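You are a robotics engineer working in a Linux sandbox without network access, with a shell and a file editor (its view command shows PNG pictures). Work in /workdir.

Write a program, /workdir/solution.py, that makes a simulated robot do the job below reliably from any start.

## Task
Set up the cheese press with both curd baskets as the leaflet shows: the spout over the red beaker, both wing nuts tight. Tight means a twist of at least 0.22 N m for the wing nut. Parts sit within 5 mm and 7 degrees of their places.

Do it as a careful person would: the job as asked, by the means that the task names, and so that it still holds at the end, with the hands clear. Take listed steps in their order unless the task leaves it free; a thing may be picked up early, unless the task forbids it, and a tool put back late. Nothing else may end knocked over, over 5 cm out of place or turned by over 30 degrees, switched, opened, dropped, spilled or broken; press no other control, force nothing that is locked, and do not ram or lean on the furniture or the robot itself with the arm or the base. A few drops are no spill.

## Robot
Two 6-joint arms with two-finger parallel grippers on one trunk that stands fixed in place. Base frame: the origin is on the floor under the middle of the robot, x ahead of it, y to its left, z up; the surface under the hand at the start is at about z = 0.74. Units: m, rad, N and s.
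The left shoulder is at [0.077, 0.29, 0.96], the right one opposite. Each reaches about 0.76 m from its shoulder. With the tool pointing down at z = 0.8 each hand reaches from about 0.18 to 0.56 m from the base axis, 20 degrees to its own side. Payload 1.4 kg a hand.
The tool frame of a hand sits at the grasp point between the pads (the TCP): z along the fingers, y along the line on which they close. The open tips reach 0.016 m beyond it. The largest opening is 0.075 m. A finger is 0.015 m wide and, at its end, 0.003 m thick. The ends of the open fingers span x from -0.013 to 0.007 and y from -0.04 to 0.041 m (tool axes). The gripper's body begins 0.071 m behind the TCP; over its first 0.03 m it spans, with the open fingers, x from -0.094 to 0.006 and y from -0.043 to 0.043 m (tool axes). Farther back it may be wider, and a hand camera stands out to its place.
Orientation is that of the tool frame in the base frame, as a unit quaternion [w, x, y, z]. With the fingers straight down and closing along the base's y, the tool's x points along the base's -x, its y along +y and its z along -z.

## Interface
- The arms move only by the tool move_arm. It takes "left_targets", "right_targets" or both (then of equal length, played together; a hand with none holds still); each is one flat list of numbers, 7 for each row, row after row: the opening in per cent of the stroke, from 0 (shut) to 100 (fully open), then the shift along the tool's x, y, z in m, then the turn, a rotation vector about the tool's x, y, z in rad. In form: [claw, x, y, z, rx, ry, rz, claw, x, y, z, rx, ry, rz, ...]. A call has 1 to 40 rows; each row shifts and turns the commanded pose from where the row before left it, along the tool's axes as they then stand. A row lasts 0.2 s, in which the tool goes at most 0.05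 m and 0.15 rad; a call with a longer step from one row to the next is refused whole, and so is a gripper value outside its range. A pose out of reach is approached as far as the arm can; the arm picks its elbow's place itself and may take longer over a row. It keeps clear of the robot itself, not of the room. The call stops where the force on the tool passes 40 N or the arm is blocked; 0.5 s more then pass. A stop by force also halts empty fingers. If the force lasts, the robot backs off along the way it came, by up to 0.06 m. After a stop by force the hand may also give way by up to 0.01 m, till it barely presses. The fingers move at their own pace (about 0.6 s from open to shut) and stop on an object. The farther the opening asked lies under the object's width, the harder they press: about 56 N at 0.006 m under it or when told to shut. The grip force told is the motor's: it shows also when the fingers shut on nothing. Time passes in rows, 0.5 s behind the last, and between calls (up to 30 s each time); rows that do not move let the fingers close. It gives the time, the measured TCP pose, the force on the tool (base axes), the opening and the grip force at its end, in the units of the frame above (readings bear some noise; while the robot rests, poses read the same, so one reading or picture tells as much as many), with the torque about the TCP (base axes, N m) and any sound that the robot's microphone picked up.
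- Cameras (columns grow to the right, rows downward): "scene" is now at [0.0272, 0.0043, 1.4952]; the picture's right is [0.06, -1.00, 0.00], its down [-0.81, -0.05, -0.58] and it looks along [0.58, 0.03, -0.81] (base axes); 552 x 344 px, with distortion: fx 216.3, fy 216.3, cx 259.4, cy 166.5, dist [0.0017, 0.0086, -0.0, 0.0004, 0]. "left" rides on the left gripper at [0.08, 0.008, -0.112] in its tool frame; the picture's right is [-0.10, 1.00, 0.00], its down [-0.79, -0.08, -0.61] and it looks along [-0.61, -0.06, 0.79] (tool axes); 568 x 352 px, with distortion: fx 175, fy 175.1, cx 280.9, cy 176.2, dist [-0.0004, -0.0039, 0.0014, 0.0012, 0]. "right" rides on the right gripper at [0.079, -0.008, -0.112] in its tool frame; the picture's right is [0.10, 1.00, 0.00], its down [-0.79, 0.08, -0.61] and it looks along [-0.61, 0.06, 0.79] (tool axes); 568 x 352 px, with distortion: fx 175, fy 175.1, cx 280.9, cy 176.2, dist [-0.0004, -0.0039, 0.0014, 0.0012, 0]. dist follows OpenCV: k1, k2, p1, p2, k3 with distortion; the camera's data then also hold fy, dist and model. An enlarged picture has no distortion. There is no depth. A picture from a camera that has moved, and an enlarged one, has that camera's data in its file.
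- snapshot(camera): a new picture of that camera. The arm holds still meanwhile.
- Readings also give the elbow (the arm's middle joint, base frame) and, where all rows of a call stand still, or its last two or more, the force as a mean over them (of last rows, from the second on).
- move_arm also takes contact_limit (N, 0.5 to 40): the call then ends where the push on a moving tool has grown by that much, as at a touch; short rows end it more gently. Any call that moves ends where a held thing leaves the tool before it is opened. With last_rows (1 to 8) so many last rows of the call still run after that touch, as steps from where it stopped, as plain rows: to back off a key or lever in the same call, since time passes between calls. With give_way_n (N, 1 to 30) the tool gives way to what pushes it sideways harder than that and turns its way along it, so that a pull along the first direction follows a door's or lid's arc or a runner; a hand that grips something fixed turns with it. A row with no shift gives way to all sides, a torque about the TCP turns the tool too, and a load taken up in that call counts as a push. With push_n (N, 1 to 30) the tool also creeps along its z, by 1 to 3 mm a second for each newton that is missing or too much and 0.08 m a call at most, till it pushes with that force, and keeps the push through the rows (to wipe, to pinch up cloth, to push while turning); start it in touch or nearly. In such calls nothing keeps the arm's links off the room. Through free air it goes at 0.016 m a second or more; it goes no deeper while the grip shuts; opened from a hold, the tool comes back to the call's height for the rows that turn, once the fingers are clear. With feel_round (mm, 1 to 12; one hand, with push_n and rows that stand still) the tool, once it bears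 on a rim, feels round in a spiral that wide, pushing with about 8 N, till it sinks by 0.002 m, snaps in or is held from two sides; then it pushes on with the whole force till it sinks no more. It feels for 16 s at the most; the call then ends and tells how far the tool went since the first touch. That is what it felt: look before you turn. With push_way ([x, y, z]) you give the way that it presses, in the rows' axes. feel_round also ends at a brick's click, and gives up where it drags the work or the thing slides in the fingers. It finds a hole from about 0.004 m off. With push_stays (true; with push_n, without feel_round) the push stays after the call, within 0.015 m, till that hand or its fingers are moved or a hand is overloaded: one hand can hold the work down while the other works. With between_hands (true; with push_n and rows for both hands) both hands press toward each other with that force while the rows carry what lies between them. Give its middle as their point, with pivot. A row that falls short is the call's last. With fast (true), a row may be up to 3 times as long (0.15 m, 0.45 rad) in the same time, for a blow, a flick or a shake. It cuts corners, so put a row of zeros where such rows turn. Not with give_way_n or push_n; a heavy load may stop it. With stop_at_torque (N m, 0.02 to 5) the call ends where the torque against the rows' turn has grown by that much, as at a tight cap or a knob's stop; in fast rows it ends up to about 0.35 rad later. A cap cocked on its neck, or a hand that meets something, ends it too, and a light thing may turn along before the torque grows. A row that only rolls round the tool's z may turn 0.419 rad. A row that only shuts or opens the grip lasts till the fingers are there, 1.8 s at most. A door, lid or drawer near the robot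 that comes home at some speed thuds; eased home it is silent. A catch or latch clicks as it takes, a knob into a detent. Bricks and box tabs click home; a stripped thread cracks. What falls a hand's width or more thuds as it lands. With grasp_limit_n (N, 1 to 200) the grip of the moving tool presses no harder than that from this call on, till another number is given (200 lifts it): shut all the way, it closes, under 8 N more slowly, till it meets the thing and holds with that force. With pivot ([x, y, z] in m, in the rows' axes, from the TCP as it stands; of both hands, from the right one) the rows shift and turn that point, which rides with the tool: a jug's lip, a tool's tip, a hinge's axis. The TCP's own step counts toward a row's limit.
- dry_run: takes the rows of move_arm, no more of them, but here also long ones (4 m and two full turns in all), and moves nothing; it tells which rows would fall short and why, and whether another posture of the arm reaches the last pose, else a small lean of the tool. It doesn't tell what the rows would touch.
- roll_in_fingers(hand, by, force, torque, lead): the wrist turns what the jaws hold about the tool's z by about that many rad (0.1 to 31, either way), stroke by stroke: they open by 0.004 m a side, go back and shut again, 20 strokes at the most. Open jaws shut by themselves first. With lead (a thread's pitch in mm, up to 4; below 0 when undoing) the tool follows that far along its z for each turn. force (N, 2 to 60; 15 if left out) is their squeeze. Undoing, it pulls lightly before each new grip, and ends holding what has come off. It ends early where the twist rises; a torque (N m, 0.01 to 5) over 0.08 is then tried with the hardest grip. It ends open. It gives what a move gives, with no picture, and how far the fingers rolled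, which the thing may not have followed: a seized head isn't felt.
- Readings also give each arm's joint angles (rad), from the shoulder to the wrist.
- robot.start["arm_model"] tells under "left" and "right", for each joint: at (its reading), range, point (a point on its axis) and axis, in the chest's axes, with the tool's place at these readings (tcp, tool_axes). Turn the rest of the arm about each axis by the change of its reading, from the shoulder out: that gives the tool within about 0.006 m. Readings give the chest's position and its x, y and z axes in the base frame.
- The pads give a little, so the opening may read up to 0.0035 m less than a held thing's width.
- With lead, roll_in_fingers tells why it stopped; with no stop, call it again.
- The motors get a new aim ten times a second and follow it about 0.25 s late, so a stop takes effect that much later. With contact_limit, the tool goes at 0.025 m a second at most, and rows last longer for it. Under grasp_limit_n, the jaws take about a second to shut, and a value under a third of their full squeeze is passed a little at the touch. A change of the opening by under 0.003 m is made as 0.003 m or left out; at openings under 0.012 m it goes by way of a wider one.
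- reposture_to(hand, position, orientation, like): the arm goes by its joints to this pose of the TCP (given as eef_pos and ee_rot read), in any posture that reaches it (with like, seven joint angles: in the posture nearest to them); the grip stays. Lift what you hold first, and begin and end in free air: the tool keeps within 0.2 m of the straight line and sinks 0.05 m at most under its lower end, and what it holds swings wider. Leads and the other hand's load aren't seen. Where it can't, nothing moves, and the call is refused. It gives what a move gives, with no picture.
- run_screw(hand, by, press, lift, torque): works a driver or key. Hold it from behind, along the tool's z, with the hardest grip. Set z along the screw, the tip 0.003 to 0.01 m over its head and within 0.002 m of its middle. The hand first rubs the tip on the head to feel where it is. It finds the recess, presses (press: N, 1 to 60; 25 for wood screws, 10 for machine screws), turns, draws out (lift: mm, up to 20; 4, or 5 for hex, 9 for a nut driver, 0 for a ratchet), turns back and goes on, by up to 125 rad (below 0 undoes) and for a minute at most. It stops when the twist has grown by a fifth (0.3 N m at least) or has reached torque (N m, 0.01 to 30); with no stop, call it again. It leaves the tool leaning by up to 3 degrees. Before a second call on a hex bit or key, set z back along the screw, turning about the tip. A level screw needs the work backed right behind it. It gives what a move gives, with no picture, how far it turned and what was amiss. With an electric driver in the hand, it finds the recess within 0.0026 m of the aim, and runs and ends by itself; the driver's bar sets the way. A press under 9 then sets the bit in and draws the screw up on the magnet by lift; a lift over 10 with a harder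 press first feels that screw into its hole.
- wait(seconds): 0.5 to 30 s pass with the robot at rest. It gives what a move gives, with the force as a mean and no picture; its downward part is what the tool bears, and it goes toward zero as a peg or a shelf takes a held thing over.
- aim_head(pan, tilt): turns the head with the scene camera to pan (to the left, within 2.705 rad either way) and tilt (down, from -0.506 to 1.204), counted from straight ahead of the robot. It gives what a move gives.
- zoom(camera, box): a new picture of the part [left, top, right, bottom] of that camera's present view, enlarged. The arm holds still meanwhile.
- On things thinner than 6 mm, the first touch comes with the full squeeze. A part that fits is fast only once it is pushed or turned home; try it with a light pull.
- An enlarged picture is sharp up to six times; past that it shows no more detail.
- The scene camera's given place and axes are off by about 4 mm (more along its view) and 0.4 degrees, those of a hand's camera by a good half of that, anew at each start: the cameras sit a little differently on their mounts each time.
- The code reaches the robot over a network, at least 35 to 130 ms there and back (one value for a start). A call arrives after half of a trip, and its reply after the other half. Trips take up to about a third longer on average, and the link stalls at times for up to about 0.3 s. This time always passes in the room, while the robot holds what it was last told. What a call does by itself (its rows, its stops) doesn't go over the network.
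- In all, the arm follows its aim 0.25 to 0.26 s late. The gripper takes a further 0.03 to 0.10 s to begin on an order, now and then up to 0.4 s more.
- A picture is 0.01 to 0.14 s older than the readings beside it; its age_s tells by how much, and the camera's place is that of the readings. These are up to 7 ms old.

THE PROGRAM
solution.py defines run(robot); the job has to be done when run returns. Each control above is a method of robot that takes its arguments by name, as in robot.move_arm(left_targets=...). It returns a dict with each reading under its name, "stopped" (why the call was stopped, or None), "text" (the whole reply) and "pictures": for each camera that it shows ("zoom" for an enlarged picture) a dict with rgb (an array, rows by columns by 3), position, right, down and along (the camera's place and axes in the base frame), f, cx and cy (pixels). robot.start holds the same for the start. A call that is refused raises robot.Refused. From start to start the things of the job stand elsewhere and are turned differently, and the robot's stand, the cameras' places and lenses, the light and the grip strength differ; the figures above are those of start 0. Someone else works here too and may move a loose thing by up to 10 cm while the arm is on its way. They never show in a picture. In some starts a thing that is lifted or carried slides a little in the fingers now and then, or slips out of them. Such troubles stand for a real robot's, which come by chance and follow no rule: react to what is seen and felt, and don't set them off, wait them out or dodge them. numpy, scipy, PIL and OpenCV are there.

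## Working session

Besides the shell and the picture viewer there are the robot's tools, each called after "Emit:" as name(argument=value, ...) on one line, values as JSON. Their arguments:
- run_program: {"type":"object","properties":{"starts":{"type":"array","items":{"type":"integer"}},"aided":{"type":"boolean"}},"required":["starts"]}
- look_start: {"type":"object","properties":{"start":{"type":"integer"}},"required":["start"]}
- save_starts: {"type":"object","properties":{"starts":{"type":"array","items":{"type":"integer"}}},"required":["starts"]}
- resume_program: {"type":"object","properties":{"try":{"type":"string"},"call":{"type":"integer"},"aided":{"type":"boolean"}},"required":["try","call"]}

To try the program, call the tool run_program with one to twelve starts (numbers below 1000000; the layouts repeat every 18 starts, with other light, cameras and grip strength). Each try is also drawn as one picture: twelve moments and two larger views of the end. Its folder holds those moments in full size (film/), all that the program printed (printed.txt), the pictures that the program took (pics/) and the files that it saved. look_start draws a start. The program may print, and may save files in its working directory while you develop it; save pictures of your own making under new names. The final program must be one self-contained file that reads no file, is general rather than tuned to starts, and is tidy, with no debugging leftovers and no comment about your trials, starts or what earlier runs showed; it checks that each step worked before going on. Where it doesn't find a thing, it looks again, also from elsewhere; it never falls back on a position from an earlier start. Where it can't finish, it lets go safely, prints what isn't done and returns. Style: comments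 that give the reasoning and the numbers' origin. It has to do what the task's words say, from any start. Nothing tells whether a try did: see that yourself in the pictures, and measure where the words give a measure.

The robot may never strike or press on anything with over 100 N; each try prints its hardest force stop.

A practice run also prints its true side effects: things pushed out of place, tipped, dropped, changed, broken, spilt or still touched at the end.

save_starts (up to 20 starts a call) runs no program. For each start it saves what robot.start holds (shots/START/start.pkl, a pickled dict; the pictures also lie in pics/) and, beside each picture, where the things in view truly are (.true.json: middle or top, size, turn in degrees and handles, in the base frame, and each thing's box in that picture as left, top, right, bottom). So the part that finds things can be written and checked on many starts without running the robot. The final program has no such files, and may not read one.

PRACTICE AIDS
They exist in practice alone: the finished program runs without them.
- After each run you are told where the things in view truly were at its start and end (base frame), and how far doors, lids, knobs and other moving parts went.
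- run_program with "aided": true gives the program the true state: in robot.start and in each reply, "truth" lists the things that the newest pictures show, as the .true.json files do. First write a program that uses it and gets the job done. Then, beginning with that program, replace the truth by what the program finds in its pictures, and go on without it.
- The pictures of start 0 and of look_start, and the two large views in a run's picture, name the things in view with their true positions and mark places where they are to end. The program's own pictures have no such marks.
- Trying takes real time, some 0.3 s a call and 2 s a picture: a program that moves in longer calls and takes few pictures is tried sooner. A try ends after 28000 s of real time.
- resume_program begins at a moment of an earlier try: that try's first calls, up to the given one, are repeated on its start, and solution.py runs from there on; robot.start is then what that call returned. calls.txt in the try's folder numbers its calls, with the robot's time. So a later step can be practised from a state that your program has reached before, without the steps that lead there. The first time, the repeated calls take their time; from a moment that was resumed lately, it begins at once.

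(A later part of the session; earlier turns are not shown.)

```bash
cd /workdir; ls; ls runs | tail -15; wc -l src/*.py
```

```text
dev
pics
runs
shots
solution.py
src
start0
tools
view
038_start48
039_start48
040_start48
041_start54
041_start56
041_start58
041_start59
041_start60
041_start62
041_start63
041_start64
041_start66
041_start67
041_start68
041_start70
    36 src/s0_head.py
    88 src/s1_geometry.py
   193 src/s2_shapes.py
   113 src/s3_belief.py
   327 src/s4_arm.py
   217 src/s5_vision.py
   238 src/s6_world.py
   197 src/s6x_search.py
   168 src/s7_grasps.py
   105 src/s8_swing.py
   600 src/s9_job.py
  2282 total
```

```bash
cd /workdir; cat src/s0_head.py src/s1_geometry.py src/s2_shapes.py src/s3_belief.py
```

```text
"""Sets up the cheese press in the leaflet's order.

The arms' readings are degrees off, while the parts fit within a millimetre.  So the program
keeps one Kalman filter over the arms' errors, the cameras' mounts and every part's pose, and
feeds it with edge-model fits from enlarged pictures.  Contact is sensed as lag: the soft arm
falls behind its command when something bears it.

Poses are 4x4 matrices, in metres and radians.  The parts' sizes are written in millimetres;
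they were measured in enlarged pictures of the parts.
"""
from contextlib import contextmanager, suppress
from functools import cached_property
from itertools import product

import cv2
import numpy as np
from scipy.linalg import block_diag
from scipy.sparse.csgraph import dijkstra
from scipy.spatial import ConvexHull
from scipy.spatial.transform import Rotation

MM = 1e-3
DEG = np.pi / 180
X, Y, Z = range(3)
TABLE = 0.74    # height of the table top, from the task
RANDOM = np.random.default_rng(0)   # all searches draw from this, so a run can be repeated


class Trouble(Exception):
    """A step did not work out."""


class Slip(Trouble):
    """What the fingers held has left them."""


# ---------------------------------------------------------------------------- poses

def shift(offset):
    """The pose (or poses) that only shifts."""
    offset = np.asarray(offset, float)
    pose = np.zeros(offset.shape[:-1] + (4, 4)) + np.eye(4)
    pose[..., :3, 3] = offset
    return pose


def rise(height):
    """The pose (or poses) that only shifts along z."""
    return shift(np.multiply.outer(height, [0, 0, 1]))


def spin(axis, angle):
    """The pose (or poses) that only turns about X, Y or Z."""
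    angle = np.asarray(angle, float)
    i, j = (axis + 1) % 3, (axis + 2) % 3
    pose = np.zeros(angle.shape + (4, 4)) + np.eye(4)
    pose[..., i, i] = pose[..., j, j] = np.cos(angle)
    pose[..., j, i] = np.sin(angle)
    pose[..., i, j] = -np.sin(angle)
    return pose


def nudge(step):
    """The pose (or poses) of a step: three numbers of shift, then a rotation vector."""
    step = np.asarray(step, float)
    pose = shift(step[..., :3])
    turns = Rotation.from_rotvec(step[..., 3:].reshape(-1, 3))
    pose[..., :3, :3] = turns.as_matrix().reshape(step.shape[:-1] + (3, 3))
    return pose


def inverse(pose):
    back = np.zeros_like(pose) + np.eye(4)
    back[..., :3, :3] = np.swapaxes(pose[..., :3, :3], -1, -2)
    back[..., :3, 3:] = -back[..., :3, :3] @ pose[..., :3, 3:]
    return back


def gap(start, end):
    """The step that leads from start to end, in start's axes."""
    between = inverse(start) @ end
    turn = Rotation.from_matrix(between[..., :3, :3]).as_rotvec()
    return np.concatenate([between[..., :3, 3], turn], -1)


def carry(pose, points):
    """Points given in the pose's axes, in the axes that the pose is given in."""
    points = np.asarray(points, float)
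    if points.ndim == 1:
        return pose[..., :3, :3] @ points + pose[..., :3, 3]
    return points @ np.swapaxes(pose[..., :3, :3], -1, -2) + pose[..., None, :3, 3]


def adjoint(pose):
    """Takes a small step in the pose's axes to the same step in the outer axes."""
    turn = pose[:3, :3]
    matrix = block_diag(turn, turn)
    matrix[:3, 3:] = np.cross(pose[:3, 3], turn.T).T
    return matrix


def length(vector):
    return np.sqrt(np.einsum('...i,...i->...', vector, vector))


def heading(pose):
    """Angle of the pose's x axis, seen from above."""
    return np.arctan2(pose[..., 1, 0], pose[..., 0, 0])


def tilt(pose):
    """Angle between the pose's z axis and the vertical."""
    return np.arccos(np.clip(pose[..., 2, 2], -1, 1))


def upright(pose, height):
    """The pose with its tilt taken out, set at the given height."""
    return shift([pose[0, 3], pose[1, 3], height]) @ spin(Z, heading(pose))


def wrapped(angle, period=2 * np.pi):
    return (angle + period / 2) % period - period / 2


# ---------------------------------------------------------------------------- shapes
# A part is a list of tubes and prisms.  Each gives the edges that a camera would see, tells
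# which points it hides from an eye, and how far points are from it.

SKIN = 0.3 * MM     # a shape is shrunk by this much when hiding, so that its own edges show


def shares(span, spacing, least):
    """Evenly spread shares of a span, about the spacing apart."""
    count = max(least, int(span / spacing))
    return (np.arange(count) + 0.5) / count


class Tube:
    """An upright tube, or a cylinder if inner is 0.  Sizes are given in mm."""

    def __init__(self, outer, inner, low, high, at=(0, 0), shows='top mouth foot sides'):
        self.outer, self.inner, self.low, self.high = np.multiply([outer, inner, low, high], MM)
        self.at = np.array([*at, 0]) * MM
        self.shows = shows

    def edges(self, eye, spacing):
        angle = 2 * np.pi * shares(2 * np.pi * self.outer, spacing, 16)
        out = np.stack([np.cos(angle), np.sin(angle), 0 * angle], 1)
        circles = (('top', self.outer, self.high), ('mouth', self.inner, self.high),
                   ('foot', self.outer, self.low), ('throat', self.inner, self.low))
        edges = [(self.at + radius * out + [0, 0, z], out[:, [1, 0, 2]] * [-1, 1, 0])
                 for name, radius, z in circles if radius and name in self.shows]
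        if 'sides' in self.shows:
            x, y, _ = eye - self.at
            z = self.low + (self.high - self.low) * shares(self.high - self.low, spacing, 2)
            for side in (-1, 1):
                graze = np.arctan2(y, x) + side * np.arccos(min(1, self.outer / np.hypot(x, y)))
                foot = self.at + self.outer * np.array([np.cos(graze), np.sin(graze), 0])
                edges.append((foot + np.outer(z, [0, 0, 1]), np.tile([0, 0, 1.], (len(z), 1))))
        return edges

    def hides(self, points, eye):
        start, ray = points - self.at, eye - points
        climb = np.where(np.abs(ray[:, 2]) < 1e-9, 1e-9, ray[:, 2])
        ends = (np.array([[self.low + SKIN], [self.high - SKIN]]) - start[:, 2]) / climb
        run = (ray[:, :2] ** 2).sum(1) + 1e-12
        nearest = -(start[:, :2] * ray[:, :2]).sum(1) / run
        miss = (start[:, :2] ** 2).sum(1) - nearest ** 2 * run

        def half_chord(radius):
            return np.sqrt(np.maximum(radius ** 2 - miss, 0) / run)

        wall = half_chord(self.outer - SKIN)
        enter = np.maximum(np.maximum(ends.min(0), nearest - wall), 0)
        leave = np.minimum(np.minimum(ends.max(0), nearest + wall), 1)
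        bore = half_chord(self.inner + SKIN) if self.inner else 0
        return (leave > enter) & ((enter < nearest - bore) | (leave > nearest + bore))

    def distance(self, points):
        radius = length(points[:, :2] - self.at[:2])
        across = np.maximum(radius - self.outer, self.inner - radius if self.inner else -1)
        along = np.maximum(points[:, 2] - self.high, self.low - points[:, 2])
        return (np.hypot(np.maximum(across, 0), np.maximum(along, 0))
                + np.minimum(np.maximum(across, along), 0))


class Thread(Tube):
    """A threaded rod.  Seen level, its outline is a saw blade, of the given radius on average.

    Seen from 17 degrees higher or more, the crests close up, and they stand out by 0.34 mm.
    """

    def edges(self, eye, spacing):
        edges = []
        for points, tangents in super().edges(eye, spacing):
            steep = ((eye - points)[:, 2:] / length((eye - points)[:, None, :2]) / 0.31) ** 4
            outward = (points - self.at) * [1, 1, 0] / self.outer
            edges.append((points + 0.34 * MM * steep / (1 + steep) * outward, tangents))
        return edges


class Prism:
    """A convex outline swept along an axis from low to high.  Sizes are given in mm."""

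    def __init__(self, outline, low, high, axis=Z, shows=True):
        outline, n = np.array(outline, float), len(outline)
        corners = np.concatenate([np.insert(outline, axis, end, 1) for end in (low, high)]) * MM
        self.faces = np.unique(ConvexHull(corners).equations.round(9), axis=0)
        self.lines = [(corners[a], corners[b] - corners[a]) for i in range(n * shows)
                      for a, b in ((i, (i + 1) % n), (n + i, n + (i + 1) % n), (i, n + i))]
        self.corners = corners

    def edges(self, eye, spacing):
        edges = []
        for start, run in self.lines:
            points = start + np.outer(shares(length(run), spacing, 1), run)
            edges.append((points, np.tile(run / length(run), (len(points), 1))))
        return edges

    def hides(self, points, eye):
        height = points @ self.faces[:, :3].T + self.faces[:, 3] + SKIN
        climb = (eye - points) @ self.faces[:, :3].T
        crossing = -height / np.where(np.abs(climb) < 1e-12, 1e-12, climb)
        enter = np.where(climb < 0, crossing, 0).max(1).clip(0)
        return enter < np.where(climb >= 0, crossing, 1).min(1).clip(None, 1)

    def distance(self, points):
        return (points @ self.faces[:, :3].T + self.faces[:, 3]).max(1)


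def box(x0, x1, y0, y1, z0, z1, **options):
    return Prism([(x0, y0), (x1, y0), (x1, y1), (x0, y1)], z0, z1, **options)


class Model:
    """The shapes of one kind of part, with a ball round them all for quick tests.

    rough (mm) is how far its edges may lie off the true ones.
    """

    def __init__(self, name, shapes, mass=0.0, rough=0.15):
        self.name, self.shapes, self.mass, self.rough = name, shapes, mass, rough * MM
        hull = np.concatenate([shape.corners if isinstance(shape, Prism) else shape.at + [
            (shape.outer * np.cos(angle), shape.outer * np.sin(angle), z)
            for angle in np.arange(16) * np.pi / 8 for z in (shape.low, shape.high)]
            for shape in shapes])
        self.hull = hull
        self.round = all(isinstance(shape, Tube) for shape in shapes)
        self.middle = (hull.min(0) + hull.max(0)) / 2
        self.radius = length(hull - self.middle).max()
        self.height = hull[:, 2].max()
        points = RANDOM.uniform(hull.min(0), hull.max(0), (5000, 3))
        self.inside = points[self.distance(points) < 0][:80]

    def outline(self, eye, f):
        """Points on the edges that the part itself leaves in view, their tangents and edges.

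        They lie about 6 pixels apart in a picture of focal length f.
        """
        spacing = max(6 * self.distance(eye[None])[0] / f, 0.7 * MM)
        edges = [edge for shape in self.shapes for edge in shape.edges(eye, spacing)]
        points, tangents = (np.concatenate(column) for column in zip(*edges))
        number = np.repeat(np.arange(len(edges)), [len(edge[0]) for edge in edges])
        seen = ~self.hides(points, eye)
        return points[seen], tangents[seen], number[seen]

    def hides(self, points, eye):
        return np.any([shape.hides(points, eye) for shape in self.shapes], 0)

    def distance(self, points):
        return np.min([shape.distance(points) for shape in self.shapes], 0)


# Each part's origin lies under its middle.  The press has its rods along x and the beaker's
# ring toward -y; the tray has its spout toward -y; the nut has its wings along x.
ROD_X, ROD_TOP, RING_Y, PLINTH, PEDESTAL = 88, 223, -82.7, 22, 58
WING = [(8.2, 1.4), (12, 2.1), (21.9, 11.1), (21.9, 19.9), (18.1, 23), (12.9, 21), (6.9, 11.4)]
PRESS = Model('press', [
    box(-112, 112, -118, 70, 4, PLINTH),
    Tube(56, 0, PLINTH, PEDESTAL),
    Tube(27, 23, PLINTH, 24.2, at=(0, RING_Y), shows='top mouth'),
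    *[Tube(3.8, 0, PLINTH, 63, at=(x, y), shows='sides') for x in (-42.7, 42.7)
      for y in (-42.7, 42.7)],
    *[Thread(3.66, 0, 30, ROD_TOP - 1.5, at=(x, 0), shows='sides') for x in (-ROD_X, ROD_X)],
    *[Tube(3, 0, ROD_TOP - 1.5, ROD_TOP, at=(x, 0), shows='top')
      for x in (-ROD_X, ROD_X)]])
BEAKER = Model('beaker', [Tube(22, 18.9, 1, 32), Tube(21, 0, 0, 3, shows='')], 0.03)
TRAY = Model('tray', [Tube(55, 52.4, 1.6, 18, shows='top mouth foot'),
                      Tube(53, 0, 0, 4, shows=''), box(-9, 9, -76, -54, 3, 11.6)], 0.1)
PLATE = Model('drip plate', [Tube(55, 52.4, 8.5, 25, shows='top mouth foot'),
                             Tube(53, 0, 7, 11, shows=''), Tube(26, 23, 0, 7, shows='')], 0.12)
BASKET = Model('basket', [Tube(48, 45.4, 50.4, 52, shows='top'),
                          Tube(48, 43.9, 1.4, 50.4, shows='mouth foot sides'),
                          Tube(44, 0, 0, 28, shows='top')], 0.25)
FOLLOWER = Model('follower', [Tube(42.5, 0, 2, 11, shows='top foot'),
                              Tube(22, 0, 0, 30.5, shows=''), Tube(22, 0, 11, 12, shows='foot'),
                              Tube(20.4, 0, 30.5, 32, shows='top')], 0.06)
BAR = Model('bar', [box(-108, 108, -17, 17, 0, 18),
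                    *[Tube(4.7, 0, 17, 18, at=(x, 0), shows='top')
                      for x in (-ROD_X, ROD_X)]], 0.08)
WASHER = Model('washer', [Tube(12, 4.5, 0, 2, shows='top mouth')])
NUT = Model('wing nut', [Tube(8.35, 4.2, 0, 11.1),
                         *[Prism(np.multiply(WING, [side, 1]), -1.85, 1.85, axis=Y)
                           for side in (-1, 1)]])
# All that will stand on the pedestal in the end.
STACK = Model('stack', [Tube(55, 0, PEDESTAL, 186), box(-108, 108, -17, 17, 186, 204)])
RAILS = (25, 72)
BOARD = Model('parts board', [box(-22, 22, -95, 95, 0, 8),
                              *[box(-20, 20, y - 4.2, y + 4.2, 8, 16) for y in RAILS]], rough=0.5)
LEAFLET = Model('leaflet', [Prism([(-140, 0), (53, 0), (0, 265)], -210, 210, axis=X)], rough=3)
# The grey plate with the shoulders' two posts, in the base frame above the table's height.
# The middle of its front edge serves as a landmark.
CHASSIS = Model('chassis', [box(-400, 162.5, -432, 432, 56, 120, shows=False),
                            *[Tube(45, 0, 120, 220, at=(60, y), shows='') for y in (-300, 300)],
                            box(162.3, 162.5, -200, 200, 119.8, 120)], rough=1)


# ---------------------------------------------------------------------------- belief

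class Belief:
    """One Kalman filter over everything that is known only roughly.

    Its members hold their own estimates; each gives pose(), jacobian() (the small step of that
    pose, in the base frame, for each of the filter's numbers) and correct(step).
    """

    def __init__(self):
        self.cov = np.zeros((0, 0))
        self.members = []

    def enrol(self, member, sigma):
        first = len(self.cov)
        self.cov = block_diag(self.cov, np.diag(np.square(sigma)))
        self.members.append(member)
        return slice(first, len(self.cov))

    def fade(self, slots, keep, doubt):
        """Keeps a share of what is known of these numbers and adds fresh doubt (a covariance)."""
        self.cov[slots, :] *= keep
        self.cov[:, slots] *= keep
        self.cov[slots, slots] += doubt

    def relative(self, observer, thing):
        """The thing's pose in the observer's axes, and its jacobian in the thing's axes."""
        pose = thing.pose()
        jacobian = adjoint(inverse(pose)) @ (thing.jacobian() - observer.jacobian())
        return inverse(observer.pose()) @ pose, jacobian

    def doubt(self, observer, thing):
        jacobian = self.relative(observer, thing)[1]
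        return jacobian @ self.cov @ jacobian.T

    def fuse(self, observer, thing, seen, information, pull):
        """Takes in a fit: the relative pose seen, its information, and the edges' pull there."""
        taken = np.zeros(len(self.cov))
        for _ in range(3):      # repeated, since the first corrections are some degrees large
            expected, jacobian = self.relative(observer, thing)
            spread = self.cov @ jacobian.T
            gain = spread @ np.linalg.inv(np.eye(6) + information @ jacobian @ spread)
            step = gain @ (information @ (gap(expected, seen) + jacobian @ taken) + pull) - taken
            for member in self.members:
                member.correct(step[member.slots])
            taken += step
        self.cov -= gain @ information @ spread.T
        self.cov = (self.cov + self.cov.T) / 2


def sigmas(across, height, tipping, turning):
    """Six standard deviations of a pose from four, given in mm and degrees."""
    return np.array([across * MM] * 2 + [height * MM] + [tipping * DEG] * 2 + [turning * DEG])


class Frame:
    """A pose relative to a parent (None: the base frame), as a member of the belief."""

    def __init__(self, belief, parent, local, sigma):
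        self.belief, self.parent, self.local = belief, parent, local
        self.slots = belief.enrol(self, sigma)

    def pose(self):
        return self.parent.pose() @ self.local if self.parent else self.local

    def jacobian(self):
        jacobian = self.parent.jacobian() if self.parent else np.zeros((6, len(self.belief.cov)))
        jacobian[:, self.slots] += adjoint(self.pose())
        return jacobian

    def correct(self, step):
        self.local = self.local @ nudge(step)

    def put(self, parent, pose, doubt):
        """Starts afresh from this pose in the base frame, from now on riding on the parent."""
        self.parent = parent
        self.local = inverse(parent.pose()) @ pose if parent else pose
        self.belief.fade(self.slots, 0, doubt)

    def loosen(self, doubt):
        self.belief.fade(self.slots, 1, doubt)


class Thing(Frame):
    def __init__(self, belief, model, pose):
        super().__init__(belief, None, pose, np.zeros(6))
        self.model = model

    def lies(self):
        return tilt(self.pose()) > 60 * DEG

    def level(self):
        """Its pose for grasping: a nut on its side rocks, but the fingers have to stay level."""
        pose = self.pose()
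        if not self.lies():
            return pose
        return pose @ spin(Z, -np.arctan(pose[2, 0] / pose[2, 1]))

    def doubts(self, across, height, tipping, turning):
        """The covariance, in its own axes, for sigmas() about its middle in the base's axes."""
        pose = self.pose()
        spread = adjoint(inverse(pose) @ shift(carry(pose, self.model.middle))) * sigmas(
            across, height, tipping, turning)
        if self.model.round:    # its turn cannot be seen, so it is left as it is
            spread[5] = 0
        return spread @ spread.T

    def rests(self, across, turning):
        """The doubts of a part that rests on a level surface."""
        rocking = np.diag([0, 0, 0, 0, 0, 10 * DEG * self.lies()]) ** 2
        return self.doubts(across, 0.3, 2 if self.lies() else 0.3, turning) + rocking
```

```bash
cd /workdir; cat src/s4_arm.py
```

```text
# ---------------------------------------------------------------------------- arms
# Links and ranges are those of robot.start["arm_model"], counted alike for both arms, and with
# the third, fourth and fifth joint at zero when the forearm is level and the tool points down.

UPPER_ARM, FOREARM, FOREARM_KINK, WRIST_DROP, SHOULDER_OUT = 0.264, 0.245, 0.06, 0.074, 0.02
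DOWN = spin(Y, np.pi)
WRIST_TO_TOOL = shift([-0.044, 0, -0.1663]) @ DOWN
LINKS = shift([[0, 0, 0], [SHOULDER_OUT, 0, 0], [0, 0, UPPER_ARM], [FOREARM, 0, FOREARM_KINK],
               [0, 0, -WRIST_DROP], [0, 0, 0]])
AXES = (Z, Y, Y, Y, X, Z)
# The elbow is straight at -1.33.  Beyond -0.9 it gains under 1 cm of reach, but the tool jumps.
LOWEST = np.array([-2.58, -1.535, -0.9, -3.106, -1.535, -2.059])
HIGHEST = np.array([2.58, 2.059, 1.483, -0.035, 1.535, 2.059])
LEVERS = np.array([0.45, 0.45, 0.35, 0.2, 0.17, 0.08])     # the hand's way per radian, roughly
STIFFNESS = np.array([90, 90, 90, 10, 10, 10])      # N m per radian, from pressing on the table
STROKE = 0.075


def link_poses(foot, joints):
    """The six links' poses and the tool's, for one set of joint angles or many."""
    poses = [foot]
    for index, (link, axis) in enumerate(zip(LINKS, AXES)):
        poses.append(poses[-1] @ link @ spin(axis, joints[..., index]))
    return poses[1:] + [poses[-1] @ WRIST_TO_TOOL]


def joints_for(foot, tool):
    """The joint angles for tool poses; out of reach, the elbow comes out straight."""
    wrist = inverse(foot) @ tool @ inverse(WRIST_TO_TOOL)
    swing = np.arctan2(wrist[..., 1, 3], wrist[..., 0, 3])
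    wrist = spin(Z, -swing) @ wrist
    pitch = np.arctan2(wrist[..., 0, 2], wrist[..., 2, 2])
    side = -np.arcsin(np.clip(wrist[..., 1, 2], -1, 1))
    roll = heading(spin(X, -side) @ spin(Y, -pitch) @ wrist)
    out = wrist[..., 0, 3] - SHOULDER_OUT + WRIST_DROP * np.sin(pitch)
    up = wrist[..., 2, 3] + WRIST_DROP * np.cos(pitch)
    span, forearm = np.hypot(out, up), np.hypot(FOREARM, FOREARM_KINK)
    cosine = (UPPER_ARM ** 2 + span ** 2 - forearm ** 2) / (2 * UPPER_ARM * span)
    shoulder = np.arctan2(out, up) - np.arccos(np.clip(cosine, -1, 1))
    slope = np.arctan2(FOREARM_KINK, FOREARM) - np.arctan2(
        up - UPPER_ARM * np.cos(shoulder), out - UPPER_ARM * np.sin(shoulder))
    return np.stack([swing, shoulder, slope - shoulder, pitch - slope, side, roll], -1)


def leeway(joints):
    """How far the joints are from the ends of their ranges; negative beyond them."""
    return np.minimum(joints - LOWEST, HIGHEST - joints).min(-1)


def travel_cost(start, end):
    return length((end - start) * LEVERS)


def sag_pattern(joints):
    """How gravity's bending of the joints varies with the posture, for five unknown amounts."""
    slope = joints[..., 1] + joints[..., 2]
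    pitch = slope + joints[..., 3]
    pattern = np.zeros(joints.shape + (5,))
    pattern[..., 1, 0] = np.sin(joints[..., 1])
    pattern[..., 1, 1] = pattern[..., 2, 2] = np.cos(slope)
    pattern[..., 3, 3] = np.sin(pitch)
    pattern[..., 4, 4] = np.sin(joints[..., 4]) * np.cos(pitch)
    return pattern


def finger_balls():
    """Balls (x, y, z, radius) that fill the finger on the +y side when the hand is shut.

    In pictures the finger is a wedge: one edge straight at x = 7 mm, the other slanting.
    """
    balls = []
    for z in (14.5, 9, 3, -5, -14, -25, -37, -50, -62):
        radius = np.interp(z, [-55, -14, 16], [24, 6.5, 3]) / 2
        back = np.interp(z, [-56, -45, -30, -5, 16], [-94, -66, -47, -24, -8]) + radius
        count = int((7 - radius - back) / (5 + radius)) + 2
        balls += [(x, radius, z, radius) for x in np.linspace(back, 7 - radius, count)]
    return np.array(balls) * MM


FINGER = finger_balls()
# The gripper's body, its motor, the camera's stalk and the camera, in the tool's axes.
PALM = np.array([(x, y, -80, 17) for x in (-80, -56, -32, -8) for y in (-30, 0, 30)]
                + [(-44, 0, z, 33) for z in (-110, -140)]
                + [(x, 0, -128, 9) for x in (0, 20, 40, 60)] + [(89, y, -124, 17) for y in (-7, 7)]) * MM
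# Wrist, forearm and upper arm, by the number of the link that they ride on.  The shoulder can
# hide things but not hit them, so its balls are apart.
LIMBS = [(3, np.array([(0, 0, -74, 40), (65, 0, -70, 42), (40, 0, -20, 38)]) * MM),
         (2, np.array([(x, 0, 55, 45) for x in (40, 90, 140, 195, 245)]) * MM),
         (1, np.array([(0, 0, z, 50) for z in (198, 264)]) * MM)]
SHOULDER = [(1, np.array([(0, 0, z, 55) for z in (0, 66, 132)]) * MM)]
# The fingertips' corners in the tool's axes, and the middle of the pads just behind them.
TIP_CORNERS = np.array([(7, 0, 16), (-8, 0, 16)]) * MM
PAD = np.array([0, 0, 9]) * MM
PLAY = np.array([1.5, 1.5, 1.5, 2.5, 2.5, 2.5]) * 1e-3   # backlash and flex, per joint
MOST_LEAD = sigmas(8, 6, 1, 1)      # friction holds the tool this far off at most


def hand_balls(width):
    finger = FINGER + [0, width / 2, 0, 0]
    return np.concatenate([finger, finger * [1, -1, 1, 1], PALM])


class Arm:
    """One arm: what its readings mean, and how to move it.

    The true joint angles are the readings plus an offset, sag and play; the foot is off too.
    All poses that go in and out are true ones.
    """

    def __init__(self, robot, belief, side):
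        self.robot, self.belief, self.side = robot, belief, side
        self.sign = 1 if side == 'left' else -1
        self.foot = shift([0.06, 0.3 * self.sign, 0.96])
        self.errors = np.zeros(20)
        self.offset, self.sag, self.foot_error, self.play = np.split(self.errors, [6, 11, 14])
        self.slots = belief.enrol(self, np.r_[[1 * DEG] * 3, [3.5 * DEG] * 3, [0.004] * 5,
                                              [12 * MM] * 3, PLAY])
        self.joints = None
        self.read(robot.start)
        self.command = self.reading     # the pose last commanded, in the readings' terms
        self.lead = np.zeros(6)         # a step added to the tool's aim, to make up for friction
        self.opening = self.width
        self.held = None                # the part in the fingers
        self.way = None                 # how the last part was to be taken, till the hand is clear

    @contextmanager
    def as_if_at(self, joints):
        here, self.joints = self.joints, joints
        yield
        self.joints = here

    def read(self, reply):
        w, x, y, z = reply[self.side + '_ee_rot']
        reading = shift(reply[self.side + '_eef_pos'])
        reading[:3, :3] = Rotation.from_quat([x, y, z, w]).as_matrix()
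        self.width = reply[self.side + '_width']
        self.squeeze = reply[self.side + '_grasp_force']
        self.wrench = np.r_[reply[self.side + '_force'], reply[self.side + '_moment']]
        self.stand_at(reading)

    def stand_at(self, reading):
        """Takes a new reading.  What is known of the play is lost over about a radian's travel."""
        joints = joints_for(self.foot, reading)
        if self.joints is not None:
            keep = np.exp(-length(joints - self.joints))
            self.play *= keep
            self.belief.fade(slice(self.slots.stop - 6, self.slots.stop), keep,
                             np.diag(PLAY ** 2 * (1 - keep ** 2)))
        self.reading, self.joints = reading, joints

    def bend(self, joints):
        return self.offset + self.play + sag_pattern(joints) @ self.sag

    def links(self, joints):
        return link_poses(shift(self.foot_error) @ self.foot, joints + self.bend(joints))

    def solve(self, tool):
        """The joint readings at which the tool truly has these poses."""
        joints = joints_for(shift(self.foot_error) @ self.foot, tool)
        return joints - self.bend(joints - self.offset)

    def pose(self):
        return self.links(self.joints)[-1]

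    def jacobian(self):
        screws = np.stack([adjoint(link)[:, 3 + axis]
                           for link, axis in zip(self.links(self.joints), AXES)], 1)
        jacobian = np.zeros((6, len(self.belief.cov)))
        jacobian[:, self.slots] = np.hstack([screws, screws @ sag_pattern(self.joints),
                                             np.eye(6, 3), screws])
        return jacobian

    def correct(self, step):
        self.errors += step

    def balls(self, joints, width, limbs=LIMBS):
        """Centres and radii of the balls that fill the hand and the arm."""
        links = self.links(joints)
        groups = [(links[-1], hand_balls(width))] + [(links[i], balls) for i, balls in limbs]
        return (np.concatenate([carry(pose, balls[:, :3]) for pose, balls in groups], -2),
                np.concatenate([balls[:, 3] for _, balls in groups]))

    def own_room(self, joints, width):
        """The hand's clearance from the plate and the upper arm, as the robot reckons it.

        The robot goes by its readings here, and stops short of a pose that has none.
        """
        links, balls = link_poses(self.foot, joints), hand_balls(width)
        centres = carry(links[-1], balls[:, :3])
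        plate = CHASSIS.distance(centres.reshape(-1, 3) - [0, 0, TABLE]).reshape(-1, len(balls))
        local = carry(inverse(links[1]), centres)
        upper_arm = length(local - local.clip(0, [0, 0, UPPER_ARM])) - 0.05
        return (np.minimum(plate, upper_arm) - balls[:, 3]).min(1)

    def droop(self, joints):
        """How far the soft joints yield to the weight of what the hand holds."""
        if not self.held:
            return 0
        *links, tool = self.links(joints)
        load = carry(tool @ self.held.local, self.held.model.middle)
        levers = [np.cross(link[..., :3, axis], load - link[..., :3, 3])[..., 2]
                  for link, axis in zip(links, AXES)]
        return -9.81 * self.held.model.mass * np.stack(levers, -1) / STIFFNESS

    def led(self, poses, sign=1):
        """The poses with the lead added: its shift in the base's axes, its turn in their own."""
        return shift(sign * self.lead[:3]) @ poses @ nudge(np.r_[0, 0, 0, sign * self.lead[3:]])

    def send(self, joints, **options):
        """Plays these joint readings as rows.  To be stopped or to fall short is a trouble."""
        joints = np.asarray(joints)
        poses = self.led(link_poses(self.foot, joints - self.droop(joints))[-1])
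        for first in range(0, len(poses), 40):
            part = poses[first:first + 40]
            steps = gap(np.concatenate([[self.command], part[:-1]]), part)
            rows = np.insert(steps, 0, 100 * np.clip(self.opening / STROKE, 0, 1), 1)
            reply = self.robot.move_arm(**{self.side + '_targets': rows.ravel().tolist()},
                                        **options)
            self.command = part[-1]
            self.read(reply)
            stop = reply['stopped'] or 'out of reach' in reply['text'] and 'short of its aim'
            if stop:
                self.start_afresh(reply)
                kind = Slip if 'left the tool' in stop else Trouble
                raise kind(f'the {self.side} arm was {stop}')

    def start_afresh(self, reply):
        """After a stop the rows count on from where the tool is.

        A call that only fell short does not tell where its command has ended, so that is set.
        """
        self.command = self.reading
        self.lead[:] = 0
        if not reply['stopped'] and leeway(self.joints) > 0.01:
            with suppress(self.robot.Refused):
                self.read(self.robot.reposture_to(hand=self.side, **{
                    name: reply[f'{self.side}_{key}'] for name, key in (
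                        ('position', 'eef_pos'), ('orientation', 'ee_rot'), ('like', 'joint angles'))}))

    def aim(self):
        """The joint readings that were last asked for."""
        joints = joints_for(self.foot, self.led(self.command, -1))
        return joints + self.droop(joints + self.droop(joints))

    def follow(self, path, stride):
        """Moves through joint readings, with at most stride (one value a leg) to a row."""
        path = np.concatenate([[self.aim()], path])
        tools = link_poses(self.foot, path)[-1]
        legs = gap(tools[:-1], tools[1:])
        rows = np.maximum(length(legs[:, :3]) / stride, length(legs[:, 3:]) / np.minimum(
            0.12, 10 * np.asarray(stride)))
        clock = np.r_[0, np.cumsum(rows + 1e-9)]
        ticks = np.linspace(0, clock[-1], int(clock[-1]) + 2)[1:]
        self.send(np.stack([np.interp(ticks, clock, angles) for angles in path.T], 1))

    def reach(self, tools):
        """Like solve, for poses that the arm is to take now."""
        joints = self.solve(tools)
        if np.any(joints < LOWEST - [0, 0, 0.25, 0, 0, 0] - 0.02) or np.any(joints > HIGHEST + 0.02):
            raise Trouble(f'the {self.side} arm cannot reach that far')
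        return joints

    def sweep(self, tools, stride):
        """Moves the tool through these poses."""
        self.follow(self.reach(tools), stride)

    def glide(self, tool, stride=8 * MM):
        """Moves the tool in a straight line."""
        start = self.links(self.aim())[-1]
        step = gap(start, tool)
        count = int(length(step[:3]) / 0.01 + length(step[3:]) / 0.05) + 1
        self.sweep(start @ nudge(np.outer(np.arange(1, count + 1) / count, step)), stride)

    def miss(self, tool, point):
        """From where the point (tool axes) is to where it would be with the tool at this pose."""
        return carry(tool, point) - carry(self.pose(), point)

    def steer(self, tool, point, onward=0.0, free=False):
        """One step of aiming past friction: takes up most of the miss.

        Except in free air the height is left alone, so that the aim does not wind up against
        what bears the tool.
        """
        level = rise(0 if free else self.miss(tool, point)[2]) @ self.pose()
        self.lead += 0.7 * np.r_[(tool - level)[:3, 3], gap(level, tool)[3:]]
        self.lead = self.lead.clip(-MOST_LEAD, MOST_LEAD)
        self.send([self.solve(rise(onward) @ tool)])

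    def settle(self, tool, point=PAD, within=0.5 * MM, tries=6):
        """Moves to the pose and steers till the point is over its place, at about its height."""
        self.glide(tool)
        for _ in range(tries):
            miss, turn = self.miss(tool, point), length(gap(self.pose(), tool)[3:])
            off_height = abs(miss[2]) > within + 1.5 * MM
            if length(miss[:2]) < within and turn < 15 * within and not off_height:
                break
            self.steer(tool, point, free=off_height)

    def lower(self, tool, point=PAD, stride=3 * MM, push=4 * MM, guided=False):
        """Sinks to the pose unless something bears the tool first; returns the height left.

        The tool is steered on the way, unless the work itself guides it.  It is borne when it
        stalls although the aim has gone on by push (0.75 N a millimetre) beyond the 3 mm that
        friction lets it trail.  From rest, friction may hold it for 8 mm more.
        """
        aim = carry(self.links(self.aim())[-1], point)[2] - carry(tool, point)[2]
        above = -self.miss(tool, point)[2]
        stalled = 0 if guided else -8 * MM
        while above > 0.5 * MM and (stalled < push or above - aim < 3 * MM + push):
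            step = np.clip(above, 1.5 * MM, stride)
            if guided:
                self.send([self.solve(rise(aim - step) @ tool)])
            else:
                self.steer(rise(aim) @ tool, point, -step)
            aim, before, above = aim - step, above, -self.miss(tool, point)[2]
            stalled = stalled + step if before - above < 0.4 * step else 0
        return above

    def grip(self, opening, **options):
        """Opens or shuts the fingers where they are, and waits for them."""
        self.opening = opening
        try:
            self.send([self.aim()] * 2, **options)
        except Trouble:     # the call has ended early, but the arm is at ease now
            self.send([self.aim()] * 2, **options)
```

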